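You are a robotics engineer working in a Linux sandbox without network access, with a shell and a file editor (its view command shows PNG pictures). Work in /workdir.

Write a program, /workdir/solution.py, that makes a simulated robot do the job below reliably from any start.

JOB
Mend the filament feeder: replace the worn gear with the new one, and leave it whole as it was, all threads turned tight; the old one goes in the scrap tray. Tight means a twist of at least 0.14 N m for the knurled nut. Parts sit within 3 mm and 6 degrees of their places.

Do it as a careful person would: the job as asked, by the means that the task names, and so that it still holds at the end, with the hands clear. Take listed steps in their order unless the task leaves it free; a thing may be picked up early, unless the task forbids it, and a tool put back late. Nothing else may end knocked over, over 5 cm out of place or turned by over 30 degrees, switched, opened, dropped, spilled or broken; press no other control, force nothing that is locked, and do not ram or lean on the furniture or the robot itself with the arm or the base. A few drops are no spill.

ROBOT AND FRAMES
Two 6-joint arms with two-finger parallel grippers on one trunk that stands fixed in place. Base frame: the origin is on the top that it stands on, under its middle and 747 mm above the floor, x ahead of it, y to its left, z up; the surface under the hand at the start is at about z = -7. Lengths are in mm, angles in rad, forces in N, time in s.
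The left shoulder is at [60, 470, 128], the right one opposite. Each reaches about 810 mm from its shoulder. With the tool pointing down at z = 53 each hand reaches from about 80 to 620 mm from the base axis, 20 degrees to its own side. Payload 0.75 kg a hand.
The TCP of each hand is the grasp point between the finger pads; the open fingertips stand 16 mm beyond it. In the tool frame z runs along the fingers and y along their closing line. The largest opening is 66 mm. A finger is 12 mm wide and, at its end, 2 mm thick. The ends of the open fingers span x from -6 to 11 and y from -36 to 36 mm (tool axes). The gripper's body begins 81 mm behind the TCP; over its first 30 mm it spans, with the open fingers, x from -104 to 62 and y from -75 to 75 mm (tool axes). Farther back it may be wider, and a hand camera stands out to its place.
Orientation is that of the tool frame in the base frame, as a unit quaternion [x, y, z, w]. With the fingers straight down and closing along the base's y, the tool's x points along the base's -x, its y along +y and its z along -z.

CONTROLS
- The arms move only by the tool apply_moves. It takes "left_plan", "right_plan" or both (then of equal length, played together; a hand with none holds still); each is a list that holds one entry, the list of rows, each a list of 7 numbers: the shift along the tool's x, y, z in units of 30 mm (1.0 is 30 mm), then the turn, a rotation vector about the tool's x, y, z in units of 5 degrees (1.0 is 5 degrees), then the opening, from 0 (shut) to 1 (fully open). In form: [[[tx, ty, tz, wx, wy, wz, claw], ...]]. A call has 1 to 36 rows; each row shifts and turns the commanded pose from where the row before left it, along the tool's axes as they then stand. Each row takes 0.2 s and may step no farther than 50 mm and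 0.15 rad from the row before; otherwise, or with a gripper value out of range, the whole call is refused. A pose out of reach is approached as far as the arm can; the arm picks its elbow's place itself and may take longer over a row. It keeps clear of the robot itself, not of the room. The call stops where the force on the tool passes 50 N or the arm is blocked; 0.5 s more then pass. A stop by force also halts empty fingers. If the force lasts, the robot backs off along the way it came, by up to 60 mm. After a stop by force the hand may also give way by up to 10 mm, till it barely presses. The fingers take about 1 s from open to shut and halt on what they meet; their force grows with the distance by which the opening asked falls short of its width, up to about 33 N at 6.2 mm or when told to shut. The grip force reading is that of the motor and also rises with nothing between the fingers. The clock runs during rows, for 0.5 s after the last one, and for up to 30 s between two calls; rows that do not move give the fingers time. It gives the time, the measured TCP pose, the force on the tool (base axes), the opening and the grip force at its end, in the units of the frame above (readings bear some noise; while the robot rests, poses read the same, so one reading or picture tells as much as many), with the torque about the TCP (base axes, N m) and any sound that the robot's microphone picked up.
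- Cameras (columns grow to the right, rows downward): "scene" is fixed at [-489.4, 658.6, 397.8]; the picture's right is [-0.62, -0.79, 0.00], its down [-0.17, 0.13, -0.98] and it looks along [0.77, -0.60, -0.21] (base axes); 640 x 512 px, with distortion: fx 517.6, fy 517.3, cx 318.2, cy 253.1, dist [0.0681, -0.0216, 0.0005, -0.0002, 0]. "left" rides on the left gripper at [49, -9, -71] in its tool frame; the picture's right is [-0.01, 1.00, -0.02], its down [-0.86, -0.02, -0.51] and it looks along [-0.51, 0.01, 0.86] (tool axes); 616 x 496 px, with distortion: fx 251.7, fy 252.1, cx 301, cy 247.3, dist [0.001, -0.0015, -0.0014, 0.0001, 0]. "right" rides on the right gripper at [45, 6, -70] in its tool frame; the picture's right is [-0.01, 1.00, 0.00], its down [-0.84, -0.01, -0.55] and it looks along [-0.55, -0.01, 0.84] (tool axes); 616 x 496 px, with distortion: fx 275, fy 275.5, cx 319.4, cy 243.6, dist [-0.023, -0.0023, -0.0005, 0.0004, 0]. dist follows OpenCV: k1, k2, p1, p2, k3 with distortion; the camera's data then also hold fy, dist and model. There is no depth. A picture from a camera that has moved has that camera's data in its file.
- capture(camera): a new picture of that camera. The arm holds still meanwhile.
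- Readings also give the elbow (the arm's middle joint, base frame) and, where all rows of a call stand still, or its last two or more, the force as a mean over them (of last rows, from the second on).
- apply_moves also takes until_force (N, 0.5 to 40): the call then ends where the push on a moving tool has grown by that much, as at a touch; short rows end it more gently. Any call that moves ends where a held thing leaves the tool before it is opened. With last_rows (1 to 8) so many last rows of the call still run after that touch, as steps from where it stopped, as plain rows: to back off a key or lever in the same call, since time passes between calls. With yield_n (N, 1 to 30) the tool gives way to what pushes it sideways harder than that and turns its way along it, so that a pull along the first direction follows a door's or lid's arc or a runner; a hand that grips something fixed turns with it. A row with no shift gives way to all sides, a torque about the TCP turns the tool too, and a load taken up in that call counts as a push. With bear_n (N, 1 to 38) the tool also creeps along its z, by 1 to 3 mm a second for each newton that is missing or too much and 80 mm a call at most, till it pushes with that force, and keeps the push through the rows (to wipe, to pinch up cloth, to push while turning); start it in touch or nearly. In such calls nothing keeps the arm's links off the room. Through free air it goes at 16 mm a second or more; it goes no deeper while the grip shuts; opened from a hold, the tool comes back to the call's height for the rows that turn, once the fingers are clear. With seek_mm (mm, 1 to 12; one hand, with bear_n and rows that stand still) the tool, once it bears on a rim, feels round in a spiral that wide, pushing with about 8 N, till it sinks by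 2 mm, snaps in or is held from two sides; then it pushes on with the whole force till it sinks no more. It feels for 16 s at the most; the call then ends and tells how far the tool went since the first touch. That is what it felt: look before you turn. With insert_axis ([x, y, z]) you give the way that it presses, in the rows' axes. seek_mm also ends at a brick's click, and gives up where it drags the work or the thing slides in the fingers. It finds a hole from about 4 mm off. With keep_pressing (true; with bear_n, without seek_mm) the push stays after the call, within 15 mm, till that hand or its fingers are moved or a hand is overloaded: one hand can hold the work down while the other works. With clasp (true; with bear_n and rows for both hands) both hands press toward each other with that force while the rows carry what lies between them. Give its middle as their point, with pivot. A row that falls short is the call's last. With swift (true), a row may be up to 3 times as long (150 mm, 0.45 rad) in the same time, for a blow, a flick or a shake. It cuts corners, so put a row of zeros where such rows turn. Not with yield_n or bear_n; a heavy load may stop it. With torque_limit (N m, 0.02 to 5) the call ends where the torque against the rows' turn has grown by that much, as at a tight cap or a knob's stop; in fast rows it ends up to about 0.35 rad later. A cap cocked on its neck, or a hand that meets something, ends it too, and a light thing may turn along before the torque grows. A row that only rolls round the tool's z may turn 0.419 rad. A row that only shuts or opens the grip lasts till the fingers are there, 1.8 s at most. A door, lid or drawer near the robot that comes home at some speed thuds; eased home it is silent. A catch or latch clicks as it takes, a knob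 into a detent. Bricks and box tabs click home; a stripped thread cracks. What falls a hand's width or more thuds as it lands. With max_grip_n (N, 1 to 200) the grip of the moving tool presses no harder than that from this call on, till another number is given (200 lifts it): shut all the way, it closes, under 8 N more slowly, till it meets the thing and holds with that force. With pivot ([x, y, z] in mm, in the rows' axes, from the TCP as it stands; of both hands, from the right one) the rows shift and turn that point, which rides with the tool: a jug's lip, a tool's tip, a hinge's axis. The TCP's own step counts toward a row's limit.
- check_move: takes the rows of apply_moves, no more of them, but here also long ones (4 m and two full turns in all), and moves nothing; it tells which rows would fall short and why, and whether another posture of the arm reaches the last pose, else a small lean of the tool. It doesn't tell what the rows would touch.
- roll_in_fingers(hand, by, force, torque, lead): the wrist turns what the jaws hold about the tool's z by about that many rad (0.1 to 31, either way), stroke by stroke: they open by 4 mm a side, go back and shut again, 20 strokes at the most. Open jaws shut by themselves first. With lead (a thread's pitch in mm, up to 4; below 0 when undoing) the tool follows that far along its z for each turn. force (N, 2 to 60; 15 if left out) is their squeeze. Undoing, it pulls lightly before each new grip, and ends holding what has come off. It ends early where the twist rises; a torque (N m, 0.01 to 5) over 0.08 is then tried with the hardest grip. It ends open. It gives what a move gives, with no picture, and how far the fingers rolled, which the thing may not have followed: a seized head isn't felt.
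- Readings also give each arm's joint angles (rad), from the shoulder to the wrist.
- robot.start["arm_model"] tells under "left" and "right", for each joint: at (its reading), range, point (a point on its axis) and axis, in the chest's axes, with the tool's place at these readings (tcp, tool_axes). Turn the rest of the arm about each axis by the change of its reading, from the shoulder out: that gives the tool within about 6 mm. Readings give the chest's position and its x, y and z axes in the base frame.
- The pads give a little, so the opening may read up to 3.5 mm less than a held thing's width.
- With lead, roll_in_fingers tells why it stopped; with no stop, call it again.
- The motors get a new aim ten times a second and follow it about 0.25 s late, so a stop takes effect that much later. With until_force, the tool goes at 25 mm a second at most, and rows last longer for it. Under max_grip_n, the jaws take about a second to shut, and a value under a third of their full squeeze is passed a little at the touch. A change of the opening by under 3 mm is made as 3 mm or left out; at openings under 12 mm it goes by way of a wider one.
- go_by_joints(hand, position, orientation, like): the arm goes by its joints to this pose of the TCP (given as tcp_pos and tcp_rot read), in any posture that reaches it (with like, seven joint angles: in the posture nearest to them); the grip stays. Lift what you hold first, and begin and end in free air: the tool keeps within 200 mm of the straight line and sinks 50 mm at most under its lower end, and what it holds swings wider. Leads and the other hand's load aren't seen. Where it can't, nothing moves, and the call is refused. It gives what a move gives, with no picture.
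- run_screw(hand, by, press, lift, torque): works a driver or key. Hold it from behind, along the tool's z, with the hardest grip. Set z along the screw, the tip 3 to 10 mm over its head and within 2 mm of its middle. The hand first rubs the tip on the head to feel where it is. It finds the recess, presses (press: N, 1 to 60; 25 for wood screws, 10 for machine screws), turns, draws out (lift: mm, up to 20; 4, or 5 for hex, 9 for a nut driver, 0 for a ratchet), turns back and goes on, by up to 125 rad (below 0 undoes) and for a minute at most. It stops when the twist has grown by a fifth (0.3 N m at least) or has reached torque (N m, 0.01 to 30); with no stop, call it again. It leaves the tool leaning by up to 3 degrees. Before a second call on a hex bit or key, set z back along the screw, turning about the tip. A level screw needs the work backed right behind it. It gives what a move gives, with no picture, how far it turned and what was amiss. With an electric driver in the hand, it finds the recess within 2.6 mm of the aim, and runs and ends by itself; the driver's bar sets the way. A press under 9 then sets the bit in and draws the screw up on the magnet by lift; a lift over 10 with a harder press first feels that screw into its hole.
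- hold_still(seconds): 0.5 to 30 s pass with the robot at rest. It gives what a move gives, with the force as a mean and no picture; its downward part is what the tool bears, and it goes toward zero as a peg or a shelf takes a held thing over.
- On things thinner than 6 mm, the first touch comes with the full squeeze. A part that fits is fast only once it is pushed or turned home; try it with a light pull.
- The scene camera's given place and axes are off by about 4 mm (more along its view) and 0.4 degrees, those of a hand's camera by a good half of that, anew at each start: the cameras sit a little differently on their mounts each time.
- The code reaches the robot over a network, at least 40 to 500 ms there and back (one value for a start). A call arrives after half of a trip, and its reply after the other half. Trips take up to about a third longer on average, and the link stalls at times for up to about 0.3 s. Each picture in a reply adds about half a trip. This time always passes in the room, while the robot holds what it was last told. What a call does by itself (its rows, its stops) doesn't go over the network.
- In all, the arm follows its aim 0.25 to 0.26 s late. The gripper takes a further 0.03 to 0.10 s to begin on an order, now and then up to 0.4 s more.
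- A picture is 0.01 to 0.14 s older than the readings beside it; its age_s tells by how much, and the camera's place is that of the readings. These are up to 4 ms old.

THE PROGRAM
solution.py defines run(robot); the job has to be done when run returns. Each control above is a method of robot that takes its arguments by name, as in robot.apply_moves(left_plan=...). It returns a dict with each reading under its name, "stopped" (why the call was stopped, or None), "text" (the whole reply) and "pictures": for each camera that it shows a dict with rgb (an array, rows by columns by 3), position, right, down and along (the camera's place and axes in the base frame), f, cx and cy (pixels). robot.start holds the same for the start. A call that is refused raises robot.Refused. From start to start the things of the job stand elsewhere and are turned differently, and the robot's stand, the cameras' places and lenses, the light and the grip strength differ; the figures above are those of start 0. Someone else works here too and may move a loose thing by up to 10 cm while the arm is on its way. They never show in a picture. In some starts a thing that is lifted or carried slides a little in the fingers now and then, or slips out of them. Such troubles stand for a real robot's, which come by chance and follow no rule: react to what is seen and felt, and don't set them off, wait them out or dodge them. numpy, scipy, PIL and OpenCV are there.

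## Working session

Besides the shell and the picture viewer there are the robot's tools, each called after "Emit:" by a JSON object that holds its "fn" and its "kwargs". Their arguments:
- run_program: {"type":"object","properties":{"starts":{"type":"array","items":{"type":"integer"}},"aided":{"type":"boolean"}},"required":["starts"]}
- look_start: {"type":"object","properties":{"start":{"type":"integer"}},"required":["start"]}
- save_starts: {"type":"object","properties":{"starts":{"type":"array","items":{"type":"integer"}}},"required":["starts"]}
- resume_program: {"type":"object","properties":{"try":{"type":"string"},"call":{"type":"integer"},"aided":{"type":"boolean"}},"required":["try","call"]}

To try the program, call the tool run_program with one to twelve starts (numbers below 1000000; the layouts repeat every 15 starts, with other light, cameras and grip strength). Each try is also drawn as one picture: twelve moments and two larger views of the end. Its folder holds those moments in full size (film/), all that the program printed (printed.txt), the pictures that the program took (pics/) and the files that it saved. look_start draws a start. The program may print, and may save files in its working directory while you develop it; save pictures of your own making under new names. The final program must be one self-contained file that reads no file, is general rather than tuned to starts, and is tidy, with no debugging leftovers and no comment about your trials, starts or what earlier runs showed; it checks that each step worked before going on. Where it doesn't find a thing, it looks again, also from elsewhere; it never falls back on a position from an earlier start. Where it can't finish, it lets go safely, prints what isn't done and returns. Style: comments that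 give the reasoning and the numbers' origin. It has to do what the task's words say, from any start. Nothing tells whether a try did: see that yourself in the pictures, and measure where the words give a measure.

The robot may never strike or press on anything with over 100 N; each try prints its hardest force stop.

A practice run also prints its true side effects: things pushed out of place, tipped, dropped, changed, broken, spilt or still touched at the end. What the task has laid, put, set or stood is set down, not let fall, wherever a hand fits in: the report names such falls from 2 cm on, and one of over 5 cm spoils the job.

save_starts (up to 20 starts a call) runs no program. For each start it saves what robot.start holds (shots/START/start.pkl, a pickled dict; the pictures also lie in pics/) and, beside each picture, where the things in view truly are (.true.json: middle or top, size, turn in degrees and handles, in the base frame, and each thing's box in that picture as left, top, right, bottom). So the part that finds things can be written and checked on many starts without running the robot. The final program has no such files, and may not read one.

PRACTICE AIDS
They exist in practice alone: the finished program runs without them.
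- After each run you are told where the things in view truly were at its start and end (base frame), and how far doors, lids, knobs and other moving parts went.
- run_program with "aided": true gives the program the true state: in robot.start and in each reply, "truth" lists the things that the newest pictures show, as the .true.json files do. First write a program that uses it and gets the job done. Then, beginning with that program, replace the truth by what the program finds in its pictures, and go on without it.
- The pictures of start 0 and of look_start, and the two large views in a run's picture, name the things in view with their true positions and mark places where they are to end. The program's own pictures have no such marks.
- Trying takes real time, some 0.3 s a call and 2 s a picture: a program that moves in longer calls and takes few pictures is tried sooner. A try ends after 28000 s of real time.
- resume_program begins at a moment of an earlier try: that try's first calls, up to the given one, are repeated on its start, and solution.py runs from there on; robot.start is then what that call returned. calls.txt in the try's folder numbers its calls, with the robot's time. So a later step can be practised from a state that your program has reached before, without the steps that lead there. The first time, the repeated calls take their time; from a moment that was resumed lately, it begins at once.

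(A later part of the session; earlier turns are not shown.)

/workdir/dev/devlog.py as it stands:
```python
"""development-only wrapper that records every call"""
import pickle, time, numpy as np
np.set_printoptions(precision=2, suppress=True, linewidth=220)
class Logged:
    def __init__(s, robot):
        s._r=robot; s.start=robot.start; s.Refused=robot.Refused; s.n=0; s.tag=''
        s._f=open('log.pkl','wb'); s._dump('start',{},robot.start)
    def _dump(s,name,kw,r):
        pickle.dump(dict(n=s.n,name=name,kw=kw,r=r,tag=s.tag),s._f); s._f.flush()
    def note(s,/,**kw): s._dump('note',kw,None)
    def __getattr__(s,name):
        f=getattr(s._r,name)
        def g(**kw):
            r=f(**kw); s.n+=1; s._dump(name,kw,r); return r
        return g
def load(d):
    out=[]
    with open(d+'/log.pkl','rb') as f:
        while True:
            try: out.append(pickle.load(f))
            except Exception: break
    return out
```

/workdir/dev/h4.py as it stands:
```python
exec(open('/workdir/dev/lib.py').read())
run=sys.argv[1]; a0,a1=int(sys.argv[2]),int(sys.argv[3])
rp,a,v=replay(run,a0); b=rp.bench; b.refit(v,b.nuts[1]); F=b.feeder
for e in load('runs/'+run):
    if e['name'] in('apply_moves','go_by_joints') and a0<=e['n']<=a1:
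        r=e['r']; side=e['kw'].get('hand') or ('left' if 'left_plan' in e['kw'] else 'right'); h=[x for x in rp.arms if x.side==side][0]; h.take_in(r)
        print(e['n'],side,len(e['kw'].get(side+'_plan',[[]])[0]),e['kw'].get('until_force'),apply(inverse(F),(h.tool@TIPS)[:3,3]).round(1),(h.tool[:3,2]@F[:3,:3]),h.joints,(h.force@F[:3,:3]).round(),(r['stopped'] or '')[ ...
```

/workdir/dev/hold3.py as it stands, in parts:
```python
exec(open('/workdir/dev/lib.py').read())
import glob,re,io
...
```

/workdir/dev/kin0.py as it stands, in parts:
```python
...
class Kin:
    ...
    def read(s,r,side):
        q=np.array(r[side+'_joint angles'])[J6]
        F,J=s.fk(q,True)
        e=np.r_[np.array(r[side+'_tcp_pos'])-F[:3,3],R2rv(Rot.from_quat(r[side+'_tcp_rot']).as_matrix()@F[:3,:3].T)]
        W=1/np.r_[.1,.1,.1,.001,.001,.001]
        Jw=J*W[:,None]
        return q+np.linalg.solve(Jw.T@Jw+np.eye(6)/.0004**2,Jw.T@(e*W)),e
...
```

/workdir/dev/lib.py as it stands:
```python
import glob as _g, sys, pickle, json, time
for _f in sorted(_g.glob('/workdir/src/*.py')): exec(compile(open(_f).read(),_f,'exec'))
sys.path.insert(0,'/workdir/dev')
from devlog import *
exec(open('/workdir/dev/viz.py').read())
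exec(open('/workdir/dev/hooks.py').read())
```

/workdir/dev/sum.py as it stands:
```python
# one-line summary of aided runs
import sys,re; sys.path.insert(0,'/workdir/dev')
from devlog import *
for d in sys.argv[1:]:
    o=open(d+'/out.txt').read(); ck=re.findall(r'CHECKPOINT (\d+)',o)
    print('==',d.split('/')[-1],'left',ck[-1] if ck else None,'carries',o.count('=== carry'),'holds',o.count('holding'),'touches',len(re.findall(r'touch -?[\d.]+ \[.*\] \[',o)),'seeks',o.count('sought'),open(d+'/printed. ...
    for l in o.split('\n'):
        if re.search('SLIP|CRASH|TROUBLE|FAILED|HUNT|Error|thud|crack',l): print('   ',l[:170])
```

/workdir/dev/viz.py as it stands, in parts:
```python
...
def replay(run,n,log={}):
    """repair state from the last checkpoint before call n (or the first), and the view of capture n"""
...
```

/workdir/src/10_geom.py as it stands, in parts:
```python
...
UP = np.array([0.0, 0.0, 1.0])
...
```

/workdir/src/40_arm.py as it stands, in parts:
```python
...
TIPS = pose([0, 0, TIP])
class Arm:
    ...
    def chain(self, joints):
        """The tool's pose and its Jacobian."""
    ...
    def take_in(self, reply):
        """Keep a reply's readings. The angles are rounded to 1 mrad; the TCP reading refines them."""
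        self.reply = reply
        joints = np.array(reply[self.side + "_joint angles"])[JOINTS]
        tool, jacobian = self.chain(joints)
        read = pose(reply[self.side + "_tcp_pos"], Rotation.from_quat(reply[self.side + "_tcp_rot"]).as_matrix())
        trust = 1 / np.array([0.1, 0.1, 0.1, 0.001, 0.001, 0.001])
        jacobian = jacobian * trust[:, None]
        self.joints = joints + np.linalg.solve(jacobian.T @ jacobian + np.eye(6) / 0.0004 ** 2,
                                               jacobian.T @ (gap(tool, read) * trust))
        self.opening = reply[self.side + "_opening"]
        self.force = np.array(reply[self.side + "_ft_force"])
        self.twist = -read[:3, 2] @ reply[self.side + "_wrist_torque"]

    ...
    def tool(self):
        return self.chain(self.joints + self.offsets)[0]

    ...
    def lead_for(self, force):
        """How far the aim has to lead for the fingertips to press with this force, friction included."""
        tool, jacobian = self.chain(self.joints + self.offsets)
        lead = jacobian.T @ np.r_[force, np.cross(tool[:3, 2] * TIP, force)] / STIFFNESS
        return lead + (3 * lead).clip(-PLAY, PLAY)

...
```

Emit:
{"fn": "run_program", "kwargs": {"starts": [100,101,102,103,104,105,106,107,108,109,110,113], "aided": true}}

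```text
start 100: the program ran to its end; ended at 1158 s after 637 calls; force stops 0; side effects: none; picture: runs/029_start100/film.png
truly, at the start (base frame, mm): feeder body middle [120.0, -50.0, 42.0], turned -81.0 degrees; idler bearing middle [117.0, -32.0, 54.0], turned -81.0 degrees; feeder cover middle [120.0, -50.0, 74.0], turned -81.0 degrees; knurled nut middle [114.0, -13.0, 84.0], turned 130.0 degrees; knurled nut middle [126.0, -87.0, 84.0], turned -81.0 degrees; feed knob middle [120.0, -52.0, 87.0], turned -81.0 degrees; worn gear middle [120.0, -52.0, 58.0], turned -81.0 degrees; scrap tray top [194.0, -273.0, -2.0], turned -124.0 degrees; scrap tray middle [194.0, -273.0, 4.0], turned -124.0 degrees; parts tray middle [296.0, 121.0, -1.0], turned -78.0 degrees; toy crab middle [391.0, -562.0, 6.0], turned 48.0 degrees; leaflet middle [531.0, 25.0, 127.0], turned -89.0 degrees
truly, at the end (base frame, mm): feeder body middle [117.0, -58.0, 42.0], turned -89.0 degrees; idler bearing middle [116.0, -40.0, 54.0], turned -89.0 degrees; new gear middle [117.0, -60.0, 58.0], turned 137.0 degrees; feeder cover middle [116.0, -59.0, 73.0], turned -89.0 degrees; knurled nut middle [116.0, -21.0, 84.0], turned -174.0 degrees; knurled nut middle [118.0, -96.0, 84.0], turned -169.0 degrees; feed knob middle [117.0, -60.0, 87.0], turned -89.0 degrees; worn gear middle [193.0, -276.0, 8.0], turned -123.0 degrees; scrap tray top [194.0, -273.0, -2.0], turned -124.0 degrees; scrap tray middle [194.0, -273.0, 4.0], turned -124.0 degrees; toy crab middle [391.0, -562.0, 6.0], turned 48.0 degrees; clicker case middle [204.0, -576.0, 5.0], turned 39.0 degrees; parts tray middle [296.0, 121.0, -1.0], turned -78.0 degrees

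start 101: the program ran to its end; ended at 1130 s after 650 calls; force stops 0; side effects: none; picture: runs/029_start101/film.png
truly, at the start (base frame, mm): feeder body middle [125.0, 65.0, 40.0], turned -83.0 degrees; idler bearing middle [123.0, 83.0, 52.0], turned -83.0 degrees; new gear middle [200.0, 232.0, 7.0], turned 151.0 degrees; feeder cover middle [125.0, 65.0, 71.0], turned -83.0 degrees; knurled nut middle [121.0, 102.0, 82.0], turned -83.0 degrees; knurled nut middle [130.0, 28.0, 82.0], turned 119.0 degrees; feed knob middle [126.0, 63.0, 85.0], turned -83.0 degrees; worn gear middle [126.0, 63.0, 56.0], turned -83.0 degrees; scrap tray top [265.0, -130.0, -3.0], turned -75.0 degrees; leaflet middle [555.0, -18.0, 125.0], turned -89.0 degrees; scrap tray middle [265.0, -130.0, 3.0], turned -75.0 degrees; parts tray middle [259.0, 266.0, -2.0], turned -95.0 degrees; toy crab middle [457.0, -389.0, 4.0], turned -22.0 degrees; clicker case middle [190.0, -378.0, 4.0], turned -17.0 degrees
truly, at the end (base frame, mm): feeder body middle [125.0, 71.0, 40.0], turned -84.0 degrees; idler bearing middle [123.0, 89.0, 52.0], turned -84.0 degrees; new gear middle [126.0, 69.0, 56.0], turned 127.0 degrees; feeder cover middle [125.0, 71.0, 71.0], turned -84.0 degrees; knurled nut middle [121.0, 108.0, 82.0], turned 161.0 degrees; knurled nut middle [130.0, 34.0, 82.0], turned 7.0 degrees; feed knob middle [126.0, 69.0, 85.0], turned -83.0 degrees; worn gear middle [263.0, -131.0, 7.0], turned -120.0 degrees; scrap tray top [265.0, -130.0, -3.0], turned -75.0 degrees; clicker case middle [190.0, -378.0, 4.0], turned -17.0 degrees; toy crab middle [457.0, -389.0, 4.0], turned -22.0 degrees; parts tray middle [259.0, 266.0, -2.0], turned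 -95.0 degrees; scrap tray middle [265.0, -130.0, 3.0], turned -75.0 degrees

start 102: the program ran to its end; ended at 1235 s after 708 calls; force stops 0; side effects: none; picture: runs/029_start102/film.png
truly, at the start (base frame, mm): feeder body middle [321.0, -99.0, 44.0], turned -107.0 degrees; idler bearing middle [326.0, -83.0, 54.0], turned -107.0 degrees; new gear middle [260.0, 85.0, 12.0], turned -135.0 degrees; feeder cover middle [321.0, -99.0, 73.0], turned -107.0 degrees; knurled nut middle [331.0, -66.0, 84.0], turned 114.0 degrees; knurled nut middle [311.0, -133.0, 83.0], turned -111.0 degrees; feed knob middle [320.0, -101.0, 86.0], turned -107.0 degrees; worn gear middle [320.0, -101.0, 58.0], turned -107.0 degrees; scrap tray top [194.0, -228.0, 2.0], turned -85.0 degrees; parts tray middle [283.0, 127.0, 4.0], turned -78.0 degrees; scrap tray middle [194.0, -228.0, 8.0], turned -85.0 degrees; leaflet middle [581.0, -192.0, 131.0], turned -91.0 degrees; toy crab middle [338.0, -551.0, 10.0], turned 6.0 degrees
truly, at the end (base frame, mm): feeder body middle [309.0, -108.0, 44.0], turned -108.0 degrees; idler bearing middle [315.0, -92.0, 54.0], turned -108.0 degrees; new gear middle [309.0, -110.0, 58.0], turned -153.0 degrees; feeder cover middle [309.0, -108.0, 73.0], turned -108.0 degrees; knurled nut middle [320.0, -75.0, 83.0], turned 135.0 degrees; knurled nut middle [299.0, -142.0, 83.0], turned -76.0 degrees; feed knob middle [309.0, -110.0, 86.0], turned -108.0 degrees; worn gear middle [196.0, -228.0, 12.0], turned -116.0 degrees; scrap tray top [195.0, -227.0, 2.0], turned -85.0 degrees; toy crab middle [338.0, -551.0, 10.0], turned 6.0 degrees; scrap tray middle [195.0, -227.0, 8.0], turned -85.0 degrees; clicker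 case middle [201.0, -587.0, 9.0], turned 15.0 degrees; parts tray middle [283.0, 127.0, 4.0], turned -78.0 degrees; leaflet middle [581.0, -192.0, 131.0], turned -91.0 degrees

start 103: the program ran to its end; ended at 1396 s after 744 calls; force stops 0; side effects: none; picture: runs/029_start103/film.png
truly, at the start (base frame, mm): feeder body middle [145.0, -88.0, 43.0], turned 73.0 degrees; idler bearing middle [140.0, -105.0, 54.0], turned 73.0 degrees; new gear middle [13.0, -190.0, 10.0], turned 46.0 degrees; feeder cover middle [145.0, -88.0, 74.0], turned 73.0 degrees; knurled nut middle [134.0, -124.0, 84.0], turned 73.0 degrees; knurled nut middle [156.0, -53.0, 84.0], turned 73.0 degrees; feed knob middle [146.0, -86.0, 88.0], turned 73.0 degrees; worn gear middle [146.0, -86.0, 58.0], turned 73.0 degrees; scrap tray top [236.0, 91.0, 0.0], turned 17.0 degrees; toy crab middle [297.0, 447.0, 8.0], turned 172.0 degrees; clicker case middle [413.0, 305.0, 7.0], turned 151.0 degrees
truly, at the end (base frame, mm): feeder body middle [142.0, -93.0, 43.0], turned 69.0 degrees; idler bearing middle [136.0, -110.0, 54.0], turned 69.0 degrees; new gear middle [143.0, -91.0, 58.0], turned -26.0 degrees; feeder cover middle [142.0, -93.0, 74.0], turned 70.0 degrees; knurled nut middle [129.0, -128.0, 84.0], turned -163.0 degrees; knurled nut middle [155.0, -59.0, 84.0], turned -144.0 degrees; feed knob middle [143.0, -91.0, 88.0], turned 70.0 degrees; worn gear middle [233.0, 89.0, 10.0], turned 55.0 degrees; scrap tray top [236.0, 91.0, 0.0], turned 17.0 degrees; toy crab middle [297.0, 447.0, 8.0], turned 172.0 degrees; clicker case middle [413.0, 305.0, 7.0], turned 151.0 degrees; scrap tray middle [236.0, 91.0, 6.0], turned 17.0 degrees

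start 104: the program ran to its end; ended at 1308 s after 722 calls; force stops 1, the hardest at 54 N; side effects: none; picture: runs/029_start104/film.png
truly, at the start (base frame, mm): feeder body middle [130.0, 58.0, 44.0], turned 78.0 degrees; new gear middle [157.0, -90.0, 13.0], turned -98.0 degrees; feeder cover middle [130.0, 58.0, 74.0], turned 78.0 degrees; knurled nut middle [122.0, 23.0, 84.0], turned -127.0 degrees; knurled nut middle [137.0, 92.0, 84.0], turned -19.0 degrees; feed knob middle [130.0, 60.0, 87.0], turned 78.0 degrees; scrap tray top [197.0, 280.0, 3.0], turned 94.0 degrees; clicker case middle [325.0, 522.0, 10.0], turned -172.0 degrees; scrap tray middle [197.0, 280.0, 9.0], turned 94.0 degrees; toy crab middle [147.0, 600.0, 11.0], turned 122.0 degrees
truly, at the end (base frame, mm): feeder body middle [137.0, 64.0, 44.0], turned 88.0 degrees; feeder cover middle [138.0, 63.0, 74.0], turned 88.0 degrees; knurled nut middle [136.0, 29.0, 83.0], turned 166.0 degrees; knurled nut middle [138.0, 100.0, 83.0], turned -145.0 degrees; feed knob middle [137.0, 66.0, 87.0], turned -166.0 degrees; worn gear middle [196.0, 279.0, 12.0], turned 124.0 degrees; scrap tray top [197.0, 279.0, 3.0], turned 94.0 degrees; clicker case middle [325.0, 522.0, 10.0], turned -172.0 degrees; scrap tray middle [197.0, 279.0, 9.0], turned 94.0 degrees; toy crab middle [147.0, 600.0, 11.0], turned 122.0 degrees; parts tray middle [105.0, -137.0, 4.0], turned 81.0 degrees

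start 105: the program ran to its end; ended at 1147 s after 634 calls; force stops 0; side effects: none; picture: runs/029_start105/film.png
truly, at the start (base frame, mm): feeder body middle [145.0, -91.0, 40.0], turned -42.0 degrees; idler bearing middle [131.0, -79.0, 52.0], turned -42.0 degrees; new gear middle [249.0, 65.0, 6.0], turned 90.0 degrees; feeder cover middle [145.0, -91.0, 71.0], turned -42.0 degrees; knurled nut middle [117.0, -66.0, 82.0], turned 49.0 degrees; knurled nut middle [173.0, -117.0, 83.0], turned 80.0 degrees; feed knob middle [146.0, -93.0, 85.0], turned -42.0 degrees; worn gear middle [146.0, -93.0, 56.0], turned -42.0 degrees; scrap tray top [232.0, -267.0, -3.0], turned -109.0 degrees; scrap tray middle [232.0, -267.0, 3.0], turned -109.0 degrees; toy crab middle [264.0, -610.0, 4.0], turned -18.0 degrees; clicker case middle [155.0, -606.0, 3.0], turned 39.0 degrees; leaflet middle [517.0, -178.0, 125.0], turned -84.0 degrees; parts tray middle [286.0, 99.0, -2.0], turned -87.0 degrees
truly, at the end (base frame, mm): feeder body middle [141.0, -95.0, 40.0], turned -48.0 degrees; idler bearing middle [129.0, -81.0, 52.0], turned -48.0 degrees; new gear middle [142.0, -96.0, 56.0], turned 132.0 degrees; feeder cover middle [141.0, -95.0, 71.0], turned -48.0 degrees; knurled nut middle [116.0, -67.0, 82.0], turned -128.0 degrees; knurled nut middle [166.0, -123.0, 82.0], turned -8.0 degrees; feed knob middle [142.0, -96.0, 85.0], turned -49.0 degrees; worn gear middle [233.0, -267.0, 7.0], turned -124.0 degrees; scrap tray top [232.0, -267.0, -3.0], turned -109.0 degrees; scrap tray middle [232.0, -267.0, 3.0], turned -109.0 degrees; toy crab middle [264.0, -610.0, 4.0], turned -18.0 degrees; leaflet middle [517.0, -178.0, 125.0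], turned -84.0 degrees; clicker case middle [155.0, -606.0, 3.0], turned 39.0 degrees; parts tray middle [286.0, 99.0, -2.0], turned -87.0 degrees

start 106: the program ran to its end; ended at 1371 s after 658 calls; force stops 0; side effects: none; picture: runs/029_start106/film.png
truly, at the start (base frame, mm): feeder body middle [138.0, 52.0, 40.0], turned 109.0 degrees; idler bearing middle [144.0, 34.0, 51.0], turned 109.0 degrees; new gear middle [249.0, -97.0, 6.0], turned -110.0 degrees; feeder cover middle [138.0, 52.0, 71.0], turned 109.0 degrees; knurled nut middle [150.0, 16.0, 82.0], turned 109.0 degrees; knurled nut middle [126.0, 88.0, 82.0], turned -62.0 degrees; feed knob middle [137.0, 54.0, 85.0], turned 109.0 degrees; worn gear middle [137.0, 54.0, 55.0], turned 109.0 degrees; scrap tray top [22.0, 236.0, -4.0], turned 122.0 degrees; parts tray middle [242.0, -154.0, -3.0], turned 144.0 degrees; scrap tray middle [22.0, 236.0, 2.0], turned 122.0 degrees
truly, at the end (base frame, mm): feeder body middle [136.0, 57.0, 40.0], turned 106.0 degrees; idler bearing middle [141.0, 39.0, 51.0], turned 106.0 degrees; new gear middle [135.0, 59.0, 55.0], turned -93.0 degrees; feeder cover middle [135.0, 57.0, 71.0], turned 106.0 degrees; knurled nut middle [146.0, 21.0, 82.0], turned -63.0 degrees; knurled nut middle [125.0, 93.0, 82.0], turned -173.0 degrees; feed knob middle [135.0, 59.0, 85.0], turned 106.0 degrees; worn gear middle [21.0, 235.0, 6.0], turned 85.0 degrees; scrap tray top [21.0, 235.0, -4.0], turned 122.0 degrees; parts tray middle [242.0, -154.0, -3.0], turned 144.0 degrees; scrap tray middle [21.0, 235.0, 2.0], turned 122.0 degrees

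start 107: the program ran to its end; ended at 1922 s after 850 calls; force stops 0; side effects: none; picture: runs/029_start107/film.png
truly, at the start (base frame, mm): feeder body middle [309.0, -21.0, 39.0], turned -59.0 degrees; idler bearing middle [300.0, -5.0, 50.0], turned -59.0 degrees; new gear middle [195.0, 129.0, 5.0], turned 31.0 degrees; feeder cover middle [309.0, -21.0, 70.0], turned -59.0 degrees; knurled nut middle [290.0, 11.0, 81.0], turned 74.0 degrees; knurled nut middle [329.0, -53.0, 80.0], turned -59.0 degrees; feed knob middle [310.0, -22.0, 84.0], turned -59.0 degrees; worn gear middle [310.0, -22.0, 54.0], turned -59.0 degrees; scrap tray middle [165.0, -194.0, 1.0], turned -61.0 degrees; parts tray middle [235.0, 178.0, -4.0], turned -68.0 degrees; leaflet middle [534.0, 76.0, 124.0], turned -87.0 degrees; clicker case middle [231.0, -470.0, 1.0], turned -3.0 degrees; toy crab middle [372.0, -492.0, 3.0], turned 38.0 degrees
truly, at the end (base frame, mm): feeder body middle [315.0, -26.0, 39.0], turned -67.0 degrees; idler bearing middle [308.0, -9.0, 50.0], turned -67.0 degrees; new gear middle [316.0, -27.0, 54.0], turned 10.0 degrees; feeder cover middle [315.0, -26.0, 70.0], turned -67.0 degrees; knurled nut middle [300.0, 9.0, 80.0], turned 54.0 degrees; knurled nut middle [330.0, -60.0, 80.0], turned -153.0 degrees; feed knob middle [316.0, -28.0, 84.0], turned -66.0 degrees; worn gear middle [166.0, -193.0, 5.0], turned -107.0 degrees; clicker case middle [231.0, -470.0, 1.0], turned -3.0 degrees; toy crab middle [372.0, -492.0, 3.0], turned 38.0 degrees; parts tray middle [235.0, 178.0, -4.0], turned -68.0 degrees; scrap tray middle [165.0, -194.0, 1.0], turned -61.0 degrees

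start 108: the program ran to its end; ended at 1225 s after 700 calls; force stops 0; side effects: none; picture: runs/029_start108/film.png
truly, at the start (base frame, mm): feeder body middle [169.0, 3.0, 42.0], turned -19.0 degrees; idler bearing middle [152.0, 9.0, 54.0], turned -19.0 degrees; new gear middle [200.0, 222.0, 8.0], turned -145.0 degrees; feeder cover middle [169.0, 3.0, 74.0], turned -19.0 degrees; knurled nut middle [133.0, 15.0, 84.0], turned -19.0 degrees; knurled nut middle [205.0, -9.0, 85.0], turned 153.0 degrees; feed knob middle [171.0, 3.0, 88.0], turned -19.0 degrees; worn gear middle [171.0, 3.0, 58.0], turned -19.0 degrees; scrap tray top [219.0, -164.0, -1.0], turned -101.0 degrees; parts tray middle [259.0, 258.0, -1.0], turned -89.0 degrees; scrap tray middle [219.0, -164.0, 5.0], turned -101.0 degrees; leaflet middle [523.0, 63.0, 127.0], turned -75.0 degrees; toy crab middle [425.0, -395.0, 6.0], turned 42.0 degrees
truly, at the end (base frame, mm): feeder body middle [170.0, 6.0, 42.0], turned -17.0 degrees; idler bearing middle [153.0, 12.0, 54.0], turned -17.0 degrees; new gear middle [172.0, 6.0, 58.0], turned -149.0 degrees; feeder cover middle [170.0, 6.0, 74.0], turned -17.0 degrees; knurled nut middle [134.0, 17.0, 84.0], turned 134.0 degrees; knurled nut middle [206.0, -5.0, 84.0], turned 11.0 degrees; feed knob middle [172.0, 6.0, 88.0], turned -18.0 degrees; worn gear middle [217.0, -164.0, 9.0], turned -116.0 degrees; scrap tray top [219.0, -164.0, -1.0], turned -101.0 degrees; clicker case middle [292.0, -438.0, 5.0], turned -29.0 degrees; toy crab middle [425.0, -395.0, 6.0], turned 42.0 degrees; parts tray middle [259.0, 258.0, -1.0], turned -89.0 degrees; scrap tray middle [219.0, -164.0, 5.0], turned -101.0 degrees

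start 109: the program ran to its end; ended at 1564 s after 728 calls; force stops 0; side effects: none; picture: runs/029_start109/film.png
truly, at the start (base frame, mm): feeder body middle [151.0, 99.0, 38.0], turned 81.0 degrees; idler bearing middle [148.0, 82.0, 49.0], turned 81.0 degrees; new gear middle [95.0, -96.0, 5.0], turned -50.0 degrees; feeder cover middle [151.0, 99.0, 69.0], turned 81.0 degrees; knurled nut middle [145.0, 63.0, 79.0], turned 81.0 degrees; knurled nut middle [156.0, 135.0, 79.0], turned -17.0 degrees; feed knob middle [151.0, 101.0, 82.0], turned 81.0 degrees; worn gear middle [151.0, 101.0, 53.0], turned 81.0 degrees; clicker case middle [169.0, 601.0, 3.0], turned 176.0 degrees
truly, at the end (base frame, mm): feeder body middle [128.0, 93.0, 38.0], turned 97.0 degrees; idler bearing middle [130.0, 76.0, 49.0], turned 97.0 degrees; new gear middle [127.0, 96.0, 53.0], turned -38.0 degrees; feeder cover middle [128.0, 93.0, 69.0], turned 97.0 degrees; knurled nut middle [132.0, 57.0, 79.0], turned -123.0 degrees; knurled nut middle [123.0, 130.0, 79.0], turned -146.0 degrees; feed knob middle [127.0, 95.0, 82.0], turned 98.0 degrees; worn gear middle [36.0, 274.0, 5.0], turned 82.0 degrees; scrap tray top [35.0, 275.0, -4.0], turned 98.0 degrees; clicker case middle [169.0, 601.0, 3.0], turned 176.0 degrees; scrap tray middle [35.0, 275.0, 1.0], turned 98.0 degrees

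start 110: the program ran to its end; ended at 1411 s after 739 calls; force stops 1, the hardest at 123 N; side effects: none; picture: runs/029_start110/film.png
truly, at the start (base frame, mm): feeder body middle [124.0, -91.0, 46.0], turned 64.0 degrees; idler bearing middle [116.0, -107.0, 58.0], turned 64.0 degrees; feeder cover middle [124.0, -91.0, 77.0], turned 64.0 degrees; knurled nut middle [107.0, -124.0, 88.0], turned 173.0 degrees; knurled nut middle [140.0, -57.0, 87.0], turned 64.0 degrees; feed knob middle [125.0, -89.0, 91.0], turned 64.0 degrees; worn gear middle [125.0, -89.0, 61.0], turned 64.0 degrees; scrap tray top [231.0, 27.0, 3.0], turned 49.0 degrees; toy crab middle [326.0, 383.0, 11.0], turned 172.0 degrees; clicker case middle [417.0, 273.0, 9.0], turned 109.0 degrees
truly, at the end (base frame, mm): feeder body middle [125.0, -91.0, 46.0], turned 65.0 degrees; idler bearing middle [117.0, -108.0, 58.0], turned 65.0 degrees; new gear middle [125.0, -90.0, 61.0], turned 109.0 degrees; feeder cover middle [125.0, -92.0, 77.0], turned 65.0 degrees; knurled nut middle [109.0, -125.0, 87.0], turned 177.0 degrees; knurled nut middle [141.0, -58.0, 87.0], turned -49.0 degrees; feed knob middle [125.0, -90.0, 91.0], turned 62.0 degrees; worn gear middle [231.0, 28.0, 12.0], turned 64.0 degrees; scrap tray top [231.0, 27.0, 3.0], turned 49.0 degrees; toy crab middle [326.0, 383.0, 11.0], turned 172.0 degrees; clicker case middle [417.0, 273.0, 9.0], turned 109.0 degrees

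start 113: the program ran to its end; ended at 1322 s after 689 calls; force stops 0; side effects: none; picture: runs/029_start113/film.png
truly, at the start (base frame, mm): feeder body middle [134.0, -70.0, 38.0], turned 10.0 degrees; idler bearing middle [117.0, -73.0, 49.0], turned 10.0 degrees; new gear middle [-3.0, -173.0, 5.0], turned -91.0 degrees; feeder cover middle [134.0, -70.0, 68.0], turned 10.0 degrees; knurled nut middle [98.0, -76.0, 78.0], turned 10.0 degrees; knurled nut middle [170.0, -64.0, 79.0], turned 108.0 degrees; feed knob middle [136.0, -70.0, 81.0], turned 10.0 degrees; worn gear middle [136.0, -70.0, 53.0], turned 10.0 degrees; scrap tray top [252.0, 13.0, -5.0], turned 28.0 degrees; toy crab middle [390.0, 381.0, 3.0], turned 80.0 degrees; clicker case middle [485.0, 311.0, 2.0], turned 128.0 degrees
truly, at the end (base frame, mm): feeder body middle [127.0, -79.0, 38.0], turned 1.0 degrees; idler bearing middle [109.0, -79.0, 49.0], turned 1.0 degrees; new gear middle [129.0, -79.0, 53.0], turned -45.0 degrees; feeder cover middle [126.0, -79.0, 68.0], turned 1.0 degrees; knurled nut middle [90.0, -79.0, 78.0], turned 107.0 degrees; knurled nut middle [163.0, -79.0, 78.0], turned -4.0 degrees; feed knob middle [129.0, -79.0, 81.0], turned 2.0 degrees; worn gear middle [250.0, 11.0, 4.0], turned -122.0 degrees; scrap tray top [252.0, 13.0, -5.0], turned 28.0 degrees; toy crab middle [390.0, 381.0, 3.0], turned 80.0 degrees; clicker case middle [485.0, 311.0, 2.0], turned 128.0 degrees
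```

```bash
cd /workdir && python dev/sum.py runs/029* | grep -v "37 HUNT"; for s in 110 104; do echo; echo $s; grep -n "  ! " runs/029_start$s/out.txt | grep -v "torque grew" | cut -c1-220; done; grep -h "tighten" runs/029*/out.txt | cut -c1-200
```

```text
== 029_start100 left 0 carries 10 holds 0 touches 5 seeks 1 
== 029_start101 left 0 carries 10 holds 1 touches 5 seeks 1 
== 029_start102 left 0 carries 10 holds 1 touches 5 seeks 0 
== 029_start103 left 0 carries 10 holds 1 touches 5 seeks 1 
== 029_start104 left 0 carries 12 holds 1 touches 5 seeks 1 
    658 HUNT knob [266.86 127.07  -2.63]
== 029_start105 left 0 carries 10 holds 1 touches 5 seeks 0 
== 029_start106 left 0 carries 11 holds 1 touches 5 seeks 0 
    316 SLIP worn gear [136.04  51.52 122.46]
== 029_start107 left 0 carries 12 holds 0 touches 6 seeks 2 
    552     ! left  {'heard': 'thud'}
    566 HUNT second nut [292.86   9.67  71.36]
== 029_start108 left 0 carries 10 holds 1 touches 5 seeks 0 
== 029_start109 left 0 carries 11 holds 0 touches 5 seeks 1 
== 029_start110 left 0 carries 11 holds 1 touches 5 seeks 0 
== 029_start113 left 0 carries 10 holds 1 touches 5 seeks 0 

110
21:81     ! left stopped in row 4 (left hand): the force on the tool passed its limit at 123 N (the readings are from after the {}
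29:98     ! right  {'heard': 'pop'}
360:730     ! right  {'heard': 'snap'}

104
26:90     ! left  {'heard': 'pop'}
341:713     ! left stopped in row 4 (left hand): the force on the tool passed its limit at 54 N (the readings are from after the  {'heard': 'snap'}
482   tighten 0.03 0.24 -1.67 [ 0.06  0.08  0.11  0.13  0.14  0.07  0.05  0.07  0.02 -0.03  0.08  0.18  0.17  0.22  0.24  0.23  0.25]
596   tighten -0.01 0.24 -2.42 [0.14 0.17 0.16 0.2  0.25 0.24 0.22]
493   tighten -0.01 0.28 -2.4 [0.15 0.2  0.22 0.22 0.25 0.29 0.29]
604   tighten -0.03 0.26 -2.28 [0.12 0.12 0.12 0.18 0.19 0.23 0.2  0.24 0.26 0.26 0.27]
544   tighten -0.02 0.28 -2.09 [0.11 0.13 0.15 0.16 0.13 0.24 0.23 0.23 0.22 0.24 0.28 0.24 0.31]
663   tighten 0.01 0.26 -2.44 [0.14 0.17 0.18 0.18 0.25 0.23 0.31]
574   tighten 0.03 0.27 -2.07 [0.1  0.09 0.14 0.1  0.17 0.15 0.15 0.2  0.16 0.24 0.23 0.24 0.33]
698   tighten 0.03 0.27 -2.4 [0.1  0.14 0.2  0.19 0.23 0.21 0.32 0.26]
520   tighten 0.02 0.26 -2.21 [0.1  0.11 0.17 0.14 0.24 0.21 0.24 0.19 0.23 0.28 0.27]
634   tighten 0.01 0.28 -2.26 [0.11 0.1  0.15 0.16 0.19 0.21 0.26 0.22 0.26 0.28 0.31]
484   tighten 0.02 0.28 -2.31 [0.09 0.13 0.14 0.18 0.19 0.23 0.23 0.26 0.28 0.3 ]
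591   tighten 0.02 0.26 -2.46 [0.18 0.17 0.24 0.23 0.26 0.27 0.25]
513   tighten 0.01 0.28 -2.57 [0.21 0.26 0.27 0.31]
617   tighten 0.03 0.26 -2.26 [0.18 0.14 0.11 0.19 0.21 0.22 0.26 0.25 0.28]
522   tighten 0.01 0.28 -1.52 [0.1  0.16 0.21 0.16 0.2  0.18 0.21 0.23 0.26 0.25 0.2  0.19 0.16 0.15 0.1  0.08 0.06 0.12 0.24 0.28 0.32]
809   tighten -0.0 0.26 -1.62 [0.14 0.11 0.15 0.18 0.19 0.16 0.04 0.06 0.06 0.11 0.2  0.26 0.25 0.23 0.3 ]
533   tighten -0.0 0.28 -2.35 [0.14 0.14 0.2  0.22 0.22 0.29 0.26 0.28]
647   tighten -0.0 0.27 -2.45 [0.22 0.2  0.3  0.32]
552   tighten 0.02 0.3 -2.36 [0.17 0.22 0.21 0.32 0.25 0.32]
685   tighten 0.01 0.27 -1.97 [ 0.11  0.14  0.13  0.16  0.15  0.16  0.09  0.   -0.03 -0.    0.07  0.17  0.17  0.19  0.22  0.27  0.25  0.27]
528   tighten 0.02 0.28 -1.29 [ 0.13  0.17  0.17  0.24  0.27  0.18  0.21  0.11 -0.06  0.03  0.01 -0.01  0.15  0.12  0.2   0.26  0.29  0.3 ]
690   tighten 0.02 0.26 -2.07 [ 0.15  0.23  0.21  0.21  0.2   0.11  0.08  0.08  0.05 -0.11  0.07  0.17  0.21  0.23  0.26  0.3 ]
512   tighten 0.02 0.26 -2.18 [0.13 0.1  0.2  0.18 0.2  0.23 0.25 0.21 0.23 0.29 0.24]
634   tighten 0.04 0.22 -2.34 [0.07 0.09 0.19 0.13 0.22 0.25 0.19 0.17 0.25]
```

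```bash
cd /workdir && export OMP_NUM_THREADS=1; sed -n 17,32p runs/029_start110/out.txt | cut -c1-260; sed -i 's/b.refit(v,b.nuts\[1\]); //' dev/h4.py; python dev/h4.py 029_start110 70 97; python - <<'E'
import sys; sys.path.insert(0,'dev')
from devlog import *
for e in load('runs/029_start110'):
    if e['n']==81 and e['name']=='apply_moves': print(e['r']['stopped']); print(np.array(e['kw']['left_plan'][0])*[30,30,30,5,5,5,1])
E
sed -n 330,345p runs/029_start104/out.txt | cut -c1-200
```

```text
70     pull 9 [0.63 0.48 0.08] [  0.6   1.1 -16. ]
70   draw knob 0.08 [  0.6   1.1 -16. ] 
72   hold 10.47 (36, 20, 54) [ 1.28  0.42  2.15 -0.74 -0.74  1.98] 2.45
73   swung [ 0.92 -0.44  2.61 -1.16 -0.88  2.15] [ 0.92 -0.45  2.61 -1.16 -0.89  2.15] None
81     ! left stopped in row 4 (left hand): the force on the tool passed its limit at 123 N (the readings are from after the {}
81   hold MISSED [ 11.49 -21.19  40.37]
86   swung [ 0.23 -0.34  1.67 -0.02  1.85  0.29] [ 0.23 -0.34  1.65 -0.02  1.85  0.29] None
88   refit 0.68 [121.67 -94.54  -4.06] 63.36
88   hold 18.09 (36, -20, 54) [ 1.12  0.5   1.88 -1.43 -0.77  2.45] 0.02
89   swung [ 0.75 -0.23  2.15 -1.76 -1.04  2.55] [ 0.75 -0.25  2.15 -1.76 -1.04  2.56] None
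96   holding [ 36.46 -18.57  55.19] [  0.7 -12.1  36.2]
97     pull 10 [ 0.22 -0.29 -0.01] [ -0.5  -2.6 -11.6]
98     ! right  {'heard': 'pop'}
98     pull 12 [0.46 0.38 4.4 ] [-1.5 -1.4 -5. ]
98   draw knob 4.4 [-1.5 -1.4 -5. ] pop
99   refit 0.7 [122.   -94.61  -4.18] 63.49
70 right 4 None [ 4.6  0.6 86.9] [ 0.01 -0.   -1.  ] [ 1.4   0.16  1.79  0.06  1.14 -0.01] [  1.  -0. -16.] 
71 right 1 None [ 4.7  1.  86.8] [ 0.01 -0.   -1.  ] [ 1.4   0.16  1.79  0.06  1.14 -0.01] [2. 1. 0.] 
72 left 2 None [528.8  67.8 295.6] [-0.03 -0.   -1.  ] [ 0.23 -0.33  1.65 -0.02  1.86  0.29] [-1.  3. -4.] 
73 left 0 None [199.   80.2 245.2] [-0.94 -0.34 -0.06] [ 0.92 -0.44  2.61 -1.16 -0.88  2.15] [-2. -4. -0.] 
74 left 8 None [188.6  67.5 115.7] [-0.91 -0.26 -0.31] [ 0.93 -0.05  2.62 -1.16 -0.89  2.15] [-0. -0.  2.] 
75 left 15 None [54.2 30.7 60.6] [-0.91 -0.25 -0.33] [ 1.26  0.38  2.23 -0.78 -0.77  2.  ] [4. 3. 2.] 
76 left 8 None [35.6 19.6 59.4] [-0.91 -0.26 -0.32] [ 1.28  0.42  2.15 -0.74 -0.74  1.98] [4. 3. 1.] 
77 left 7 9.0 [34.  18.2 55.3] [-0.91 -0.27 -0.31] [ 1.28  0.44  2.15 -0.71 -0.76  1.96] [1. 1. 0.] stopped in row 7 (left hand): the force on the tool changed 
78 left 5 9.0 [34.2 18.2 55.2] [-0.91 -0.27 -0.31] [ 1.28  0.44  2.15 -0.72 -0.77  1.97] [-2. -1. -1.] stopped in row 5 (left hand): the force on the tool changed 
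79 left 4 None [34.8 19.2 54.6] [-0.91 -0.25 -0.34] [ 1.28  0.43  2.14 -0.77 -0.72  2.  ] [-11.  -8.  15.] 
80 left 4 None [35.8 25.9 54.5] [-0.9  -0.21 -0.39] [ 1.28  0.4   2.13 -0.89 -0.66  2.05] [ 0.  1. 37.] 
81 left 4 None [48.6 39.7 20.8] [-0.85 -0.17 -0.5 ] [ 1.28  0.42  2.15 -1.   -0.59  2.06] [-1. -2.  2.] stopped in row 4 (left hand): the force on the tool passed i
82 left 4 None [48.1 39.2 21.7] [-0.85 -0.17 -0.5 ] [ 1.28  0.42  2.15 -0.99 -0.59  2.05] [-3. -3. -2.] 
83 left 3 None [47.5 39.8 30.6] [-0.85 -0.17 -0.49] [ 1.28  0.4   2.15 -1.01 -0.58  2.09] [-3. -3. -5.] 
84 left 17 None [189.8  64.4 116.8] [-0.92 -0.26 -0.3 ] [ 0.92 -0.04  2.61 -1.16 -0.91  2.15] [-4. -4. -3.] 
85 left 6 None [199.   83.9 248. ] [-0.94 -0.33 -0.05] [ 0.92 -0.44  2.62 -1.16 -0.9   2.15] [-3. -3. -3.] 
86 left 0 None [528.7  69.2 290. ] [-0.03  0.01 -1.  ] [ 0.23 -0.34  1.67 -0.02  1.85  0.29] [-2.  4. -5.] 
87 left 2 None [521.3  65.4 298.4] [-0.01  0.   -1.  ] [ 0.29 -0.33  1.63 -0.05  1.87  0.33] [ 0.  3. -4.] 
89 left 0 None [198.2  13.2 273.7] [-0.95 -0.17 -0.28] [ 0.75 -0.23  2.15 -1.76 -1.04  2.55] [-2. -6. -0.] 
90 left 8 None [191.3 -10.7 131.2] [-0.91 -0.03 -0.41] [ 0.75  0.15  2.15 -1.76 -1.04  2.56] [-1. -0.  2.] 
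91 left 16 None [ 55.5 -12.6  61.6] [-0.91 -0.02 -0.42] [ 1.09  0.46  1.94 -1.46 -0.8   2.46] [4. 3. 3.] 
92 left 7 None [ 36.2 -18.8  60. ] [-0.91 -0.04 -0.41] [ 1.13  0.5   1.88 -1.43 -0.77  2.45] [4. 4. 3.] 
93 left 7 9.0 [ 34.1 -21.2  54.4] [-0.92 -0.04 -0.4 ] [ 1.12  0.52  1.88 -1.39 -0.78  2.41] [4. 5. 6.] 
94 left 4 None [ 34.9 -20.6  54.5] [-0.91 -0.04 -0.42] [ 1.13  0.52  1.87 -1.44 -0.76  2.42] [-4. -3. 20.] 
95 left 4 None [ 36.  -19.3  54.7] [-0.88 -0.03 -0.47] [ 1.13  0.5   1.85 -1.54 -0.72  2.45] [-8. -4. 37.] 
96 left 4 None [ 36.9 -18.2  55.4] [-0.85 -0.02 -0.53] [ 1.14  0.48  1.83 -1.66 -0.68  2.48] [-10.  -6.  36.] 
97 right 4 None [ 4.5  0.6 86.8] [ 0.01 -0.   -1.  ] [ 1.4   0.16  1.79  0.06  1.14 -0.01] [ -3.  -1. -12.] 
stopped in row 4 (left hand): the force on the tool passed its limit at 123 N (the readings are from after the stop); the commanded pose is now the measured one
[[ 0.94 -0.05 -0.97 -0.73  0.4   1.05  0.  ]
 [ 0.76 -0.02 -1.03 -0.73  0.35  1.07  0.  ]
 [ 0.58  0.01 -1.09 -0.73  0.31  1.08  0.  ]
 [ 0.4   0.03 -1.14 -0.73  0.27  1.1   0.  ]]
697   down 1.16 [-0.6 -0.4  0.9]
701   refit 0.61 [140.83  67.37  -1.7 ] 87.78
701   on peg knob 0.62 [-0.32  0.09  0.7 ]
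704     settle 1 [-0.47  0.75 -1.11]
706   press 8 [-0.76  3.12 -0.47] [-0.6  5.2 11.5] 
707   press 12 [-0.86  3.35 -0.16] [-0.3  4.5 17.1] 
708   press 16 [-0.82  3.32 -0.06] [ 0.5  1.6 20.2] 
709   press 20 [-1.03  3.37  0.11] [ 0.5  0.4 26.4] 
710   press 24 [-1.04  3.17  0.92] [ 1.3 -0.3 33.7] 
711   press 28 [-1.09  2.98  1.01] [ 0.8  0.1 39.7] 
712   press 32 [-1.06  3.    1.  ] [ 0.1  1.8 45.5] 
713     ! left stopped in row 4 (left hand): the force on the tool passed its limit at 54 N (the readings are from after the  {'heard': 'snap'}
713   press 36 [-1.83  3.21  0.03] [ 0.7  0.1 -0.7] snap
715 CHECKPOINT 1
718   refit 0.68 [140.7   66.41  -1.83] 88.1
718   on peg cover 0.54 [ 0.27 -0.35  0.24]
```

```bash
cd /workdir && export OMP_NUM_THREADS=1; cat > dev/h5.py <<'E'
exec(open('/workdir/dev/lib.py').read())
import re,glob
for d in sorted(glob.glob('runs/02[89]*')):
    run=d[5:]; o=open(d+'/out.txt').read()
    print(run,'pop at',re.findall(r"'pop'}\n\d+\s+pull (\d+)",o),'snap at',re.findall(r"press (\d+) .* snap",o))
    ns=[int(x) for x in re.findall(r'(\d+)\s+holding',o)]
    if not ns: continue
    L={e['n']:e for e in load(d) if e['name']!='note'}
    for n in ns:
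        rp,a,v=replay(run,n-5); side='left' if 'left_plan' in L[n]['kw'] else 'right'; h=[x for x in rp.arms if x.side==side][0]; F=rp.bench.feeder
        for m,f in ((n-2,10),(n-1,20),(n,20)):
            h.take_in(L[m-1]['r']); j0=h.joints; t0=(h.tool@TIPS)[:3,3]; aim=h.joints+h.lead_for(-f*UP); r=L[m]['r']; h.take_in(r)
            tau=-h.chain(h.joints)[1].T@np.r_[h.force,1000*np.array(r[side+'_wrist_torque'])]
            if m<n: print('    ',side[0],f,'lead',((aim-h.joints)*1000).round()[:5],'moved',((h.joints-j0)*1000).round()[:5],'k',(tau/(aim-h.joints)/1000).round(1)[:5],'tip',(((h.tool@TIPS)[:3,3]-t0)@F[:3,:3]).round(1))
E
python dev/h5.py 2>&1 | cut -c1-190
```

```text
028_start0 pop at ['9'] snap at ['16']
028_start10 pop at [] snap at ['12']
     r 10 lead [ 0. 14.  2. 18. 12.] moved [-0. 12. 17. 33. 33.] k [-862.2   64.8  459.4    4.1   30.7] tip [ 11.3  -2.5 -16.1]
     r 20 lead [-0. 13.  7.  0. 13.] moved [ 0. 26. 24. 92. 71.] k [147.6  41.9 107.1 340.8  26.7] tip [ 22.8  -6.  -29.7]
028_start11 pop at [] snap at ['12']
     r 10 lead [-2. 41. 22. -6. 16.] moved [  2. -10.  -3. -39.  30.] k [290.6 206.1 298.5 172.2 196.4] tip [ 1.7 -0.6 -0.3]
     r 20 lead [-4. 66. 42. -7. 36.] moved [  4. -17.  -9. -82.  50.] k [185.7 232.4 296.9 268.8 143. ] tip [ 2.4 -0.7 -0. ]
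028_start13 pop at ['12'] snap at ['24']
     l 10 lead [  1.  38.  24. -23.  32.] moved [ -1.  -7.  -3. -30.  19.] k [-545.1  209.3  323.7   54.7   99.3] tip [ 0.8  0.7 -0.1]
     l 20 lead [  1.  61.  50. -37.  57.] moved [ -1. -11. -14. -69.  41.] k [-397.5  262.7  301.9   69.9  103.9] tip [ 0.2  0.2 -0.1]
028_start14 pop at ['20'] snap at ['24']
     r 10 lead [ 0. 35. 24. -3. 36.] moved [-0. -5. -4.  1. 20.] k [-22918.2    241.5    262.6    -31.3     99.2] tip [-0.  -0.2 -0.1]
     r 20 lead [-0. 60. 45. -6. 64.] moved [  0. -11.  -9.   4.  45.] k [670.7 270.6 291.7  -2.7 106.9] tip [-0.1 -0.3 -0. ]
028_start2 pop at ['14'] snap at ['20']
     l 10 lead [ -1.  38.  25. -27.  26.] moved [  1.  -8.  -5. -23.  26.] k [-95.2 221.6 286.   48.7 126.5] tip [-0.2 -0.  -0.1]
     l 20 lead [  1.  64.  45. -40.  57.] moved [ -1. -14. -10. -61.  42.] k [-550.9  264.4  280.9   54.1  108.2] tip [-1.1 -0.4 -0.1]
028_start4 pop at ['12'] snap at ['24']
     r 10 lead [ -1.  43.  27. -21.  16.] moved [  1. -11.  -7. -30.  39.] k [-557.5  223.3  266.7   61.9  217. ] tip [-0.   0.3 -0.6]
     r 20 lead [ -1.  68.  50. -41.  44.] moved [  1. -16. -15. -61.  61.] k [131.3 274.2 275.7  58.9 153.6] tip [ 0.   0.4 -0.8]
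     r 10 lead [ -2.  39.  28. -22.  22.] moved [  2.  -7.  -7. -33.  28.] k [-18.6 247.  262.   58.3 144.3] tip [-0.1  0.2 -0.2]
     r 20 lead [ -4.  63.  50. -52.  49.] moved [  4. -10. -13. -58.  46.] k [133.6 291.2 264.2  43.8 121.8] tip [ 0.   0.4 -0.6]
     r 10 lead [ -0.  43.  24. -55.  25.] moved [  0. -11.  -5. -47.  21.] k [4953.5  242.5  354.1   52.2  107.2] tip [-1.8  0.8 -0.6]
     r 20 lead [  -2.   78.   44. -100.   41.] moved [   2.  -26.  -11. -107.   45.] k [345.6 260.  338.5  54.4 123.8] tip [-3.9  0.7 -0.5]
028_start6 pop at ['16'] snap at ['20']
     r 10 lead [ 0. 43. 21. 20. 23.] moved [ -0. -14.  -3.  21.  33.] k [39431.7   206.5   433.8    66.    185.3] tip [ 0.5 -0.6 -0. ]
     r 20 lead [ 2. 68. 40. 45. 49.] moved [ -2. -23.  -9.  38.  59.] k [340.9 213.2 361.7  50.5 139.1] tip [ 0.5 -0.3 -0.1]
029_start100 pop at ['6'] snap at []
029_start101 pop at ['12'] snap at ['20']
     r 10 lead [ 1. 42. 23. 18. 13.] moved [ -1. -12.  -4. -63.  33.] k [-157.6  211.1  306.9  -65.3  227.9] tip [ 2.9 -0.9 -0.9]
     r 20 lead [-5. 68. 40. -4. 33.] moved [  5. -19.  -6. -87.  52.] k [-15.7 217.3 321.2 628.2 143. ] tip [ 3.4 -1.3 -0.3]
029_start102 pop at ['18'] snap at ['12']
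     l 10 lead [ 1. 36. 27.  5. 39.] moved [-1. -3. -4. -3. 16.] k [-497.1  266.   259.6    9.2   87.8] tip [-0.   0.3  0. ]
     l 20 lead [ 2. 65. 51. 19. 60.] moved [ -2.  -9. -11. -18.  49.] k [ 69.4 289.  293.6  -1.5 115.3] tip [-0.  -0.3 -0.1]
029_start103 pop at ['16'] snap at ['20']
     l 10 lead [ -1.  47.  25. -16.   9.] moved [  1. -16.  -5. -35.  45.] k [-269.7  185.   311.7   91.5  373.6] tip [ 0.7  0.7 -0.6]
     l 20 lead [  2.  74.  44. -25.  40.] moved [ -2. -24.  -9. -77.  65.] k [-246.4  221.6  301.4   94.9  158. ] tip [ 2.   1.5 -0.5]
029_start104 pop at ['16'] snap at ['36']
     r 10 lead [ 2. 37. 22.  8. 37.] moved [-2. -7. -2. -6. 19.] k [-55.6 214.3 372.9  -1.4 102.8] tip [-0.5 -0.2  0.2]
     r 20 lead [ 1. 60. 44.  1. 67.] moved [ -1. -10.  -8.  -1.  42.] k [-473.2  238.2  351.8  -10.5  103.2] tip [-0.  -0.3 -0.1]
029_start105 pop at ['10'] snap at ['24']
     l 10 lead [  1.  40.  27. -18.  24.] moved [ -1.  -9.  -7. -33.  30.] k [121.3 222.8 286.3  81.2 140.9] tip [-0.4 -0.4 -0.3]
     l 20 lead [  3.  67.  51. -37.  49.] moved [ -3. -16. -16. -66.  56.] k [173.2 268.4 279.3  76.4 130.9] tip [ 0.2  0.  -0.1]
029_start106 pop at ['10'] snap at ['16']
     r 10 lead [ 3. 40. 24. -8. 27.] moved [ -3. -10.  -5. -37.  28.] k [-58.4 223.8 213.1  90.  138.5] tip [-0.4  1.4 -0.6]
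     r 20 lead [ -3.  63.  39. -33.  69.] moved [  3. -16.  -7. -59.  38.] k [-32.9 281.5 304.8  56.1 105.8] tip [ 0.7  5.5 -0.3]
029_start107 pop at ['6'] snap at []
029_start108 pop at ['10'] snap at ['20']
     r 10 lead [ -4.  40.  20. -13.  28.] moved [  4. -11.  -0.  16.  28.] k [112.  203.9 375.5 -12.4 139.8] tip [ 0.4 -1.5 -0.4]
     r 20 lead [ -6.  66.  42. -17.  50.] moved [  6. -19.  -7.  23.  58.] k [ 32.5 231.8 344.6  -4.4 142.1] tip [ 0.  -1.2 -0. ]
029_start109 pop at ['4'] snap at ['12']
029_start110 pop at ['12'] snap at ['20']
     l 10 lead [ -2.  41.  26. -59.  22.] moved [  2.  -9.  -7. -45.  17.] k [221.9 264.9 297.6  47.5 121.4] tip [0.8 0.6 0.1]
     l 20 lead [  -7.   71.   51. -103.   33.] moved [   7.  -19.  -17. -105.   40.] k [124.6 283.6 289.1  49.7 128.5] tip [1.2 1.3 0.2]
029_start113 pop at ['14'] snap at ['24']
     l 10 lead [ -3.  49.  22. -13.   6.] moved [  3. -18.  -2.  12.  52.] k [-24.2 199.  350.5  -6.  735.4] tip [ 0.3  1.4 -0.4]
     l 20 lead [ -6.  74.  42. -22.  40.] moved [  6. -23.  -6.  25.  72.] k [ 44.2 217.8 342.6 -10.5 171.6] tip [-0.2  1.7 -0.2]
```

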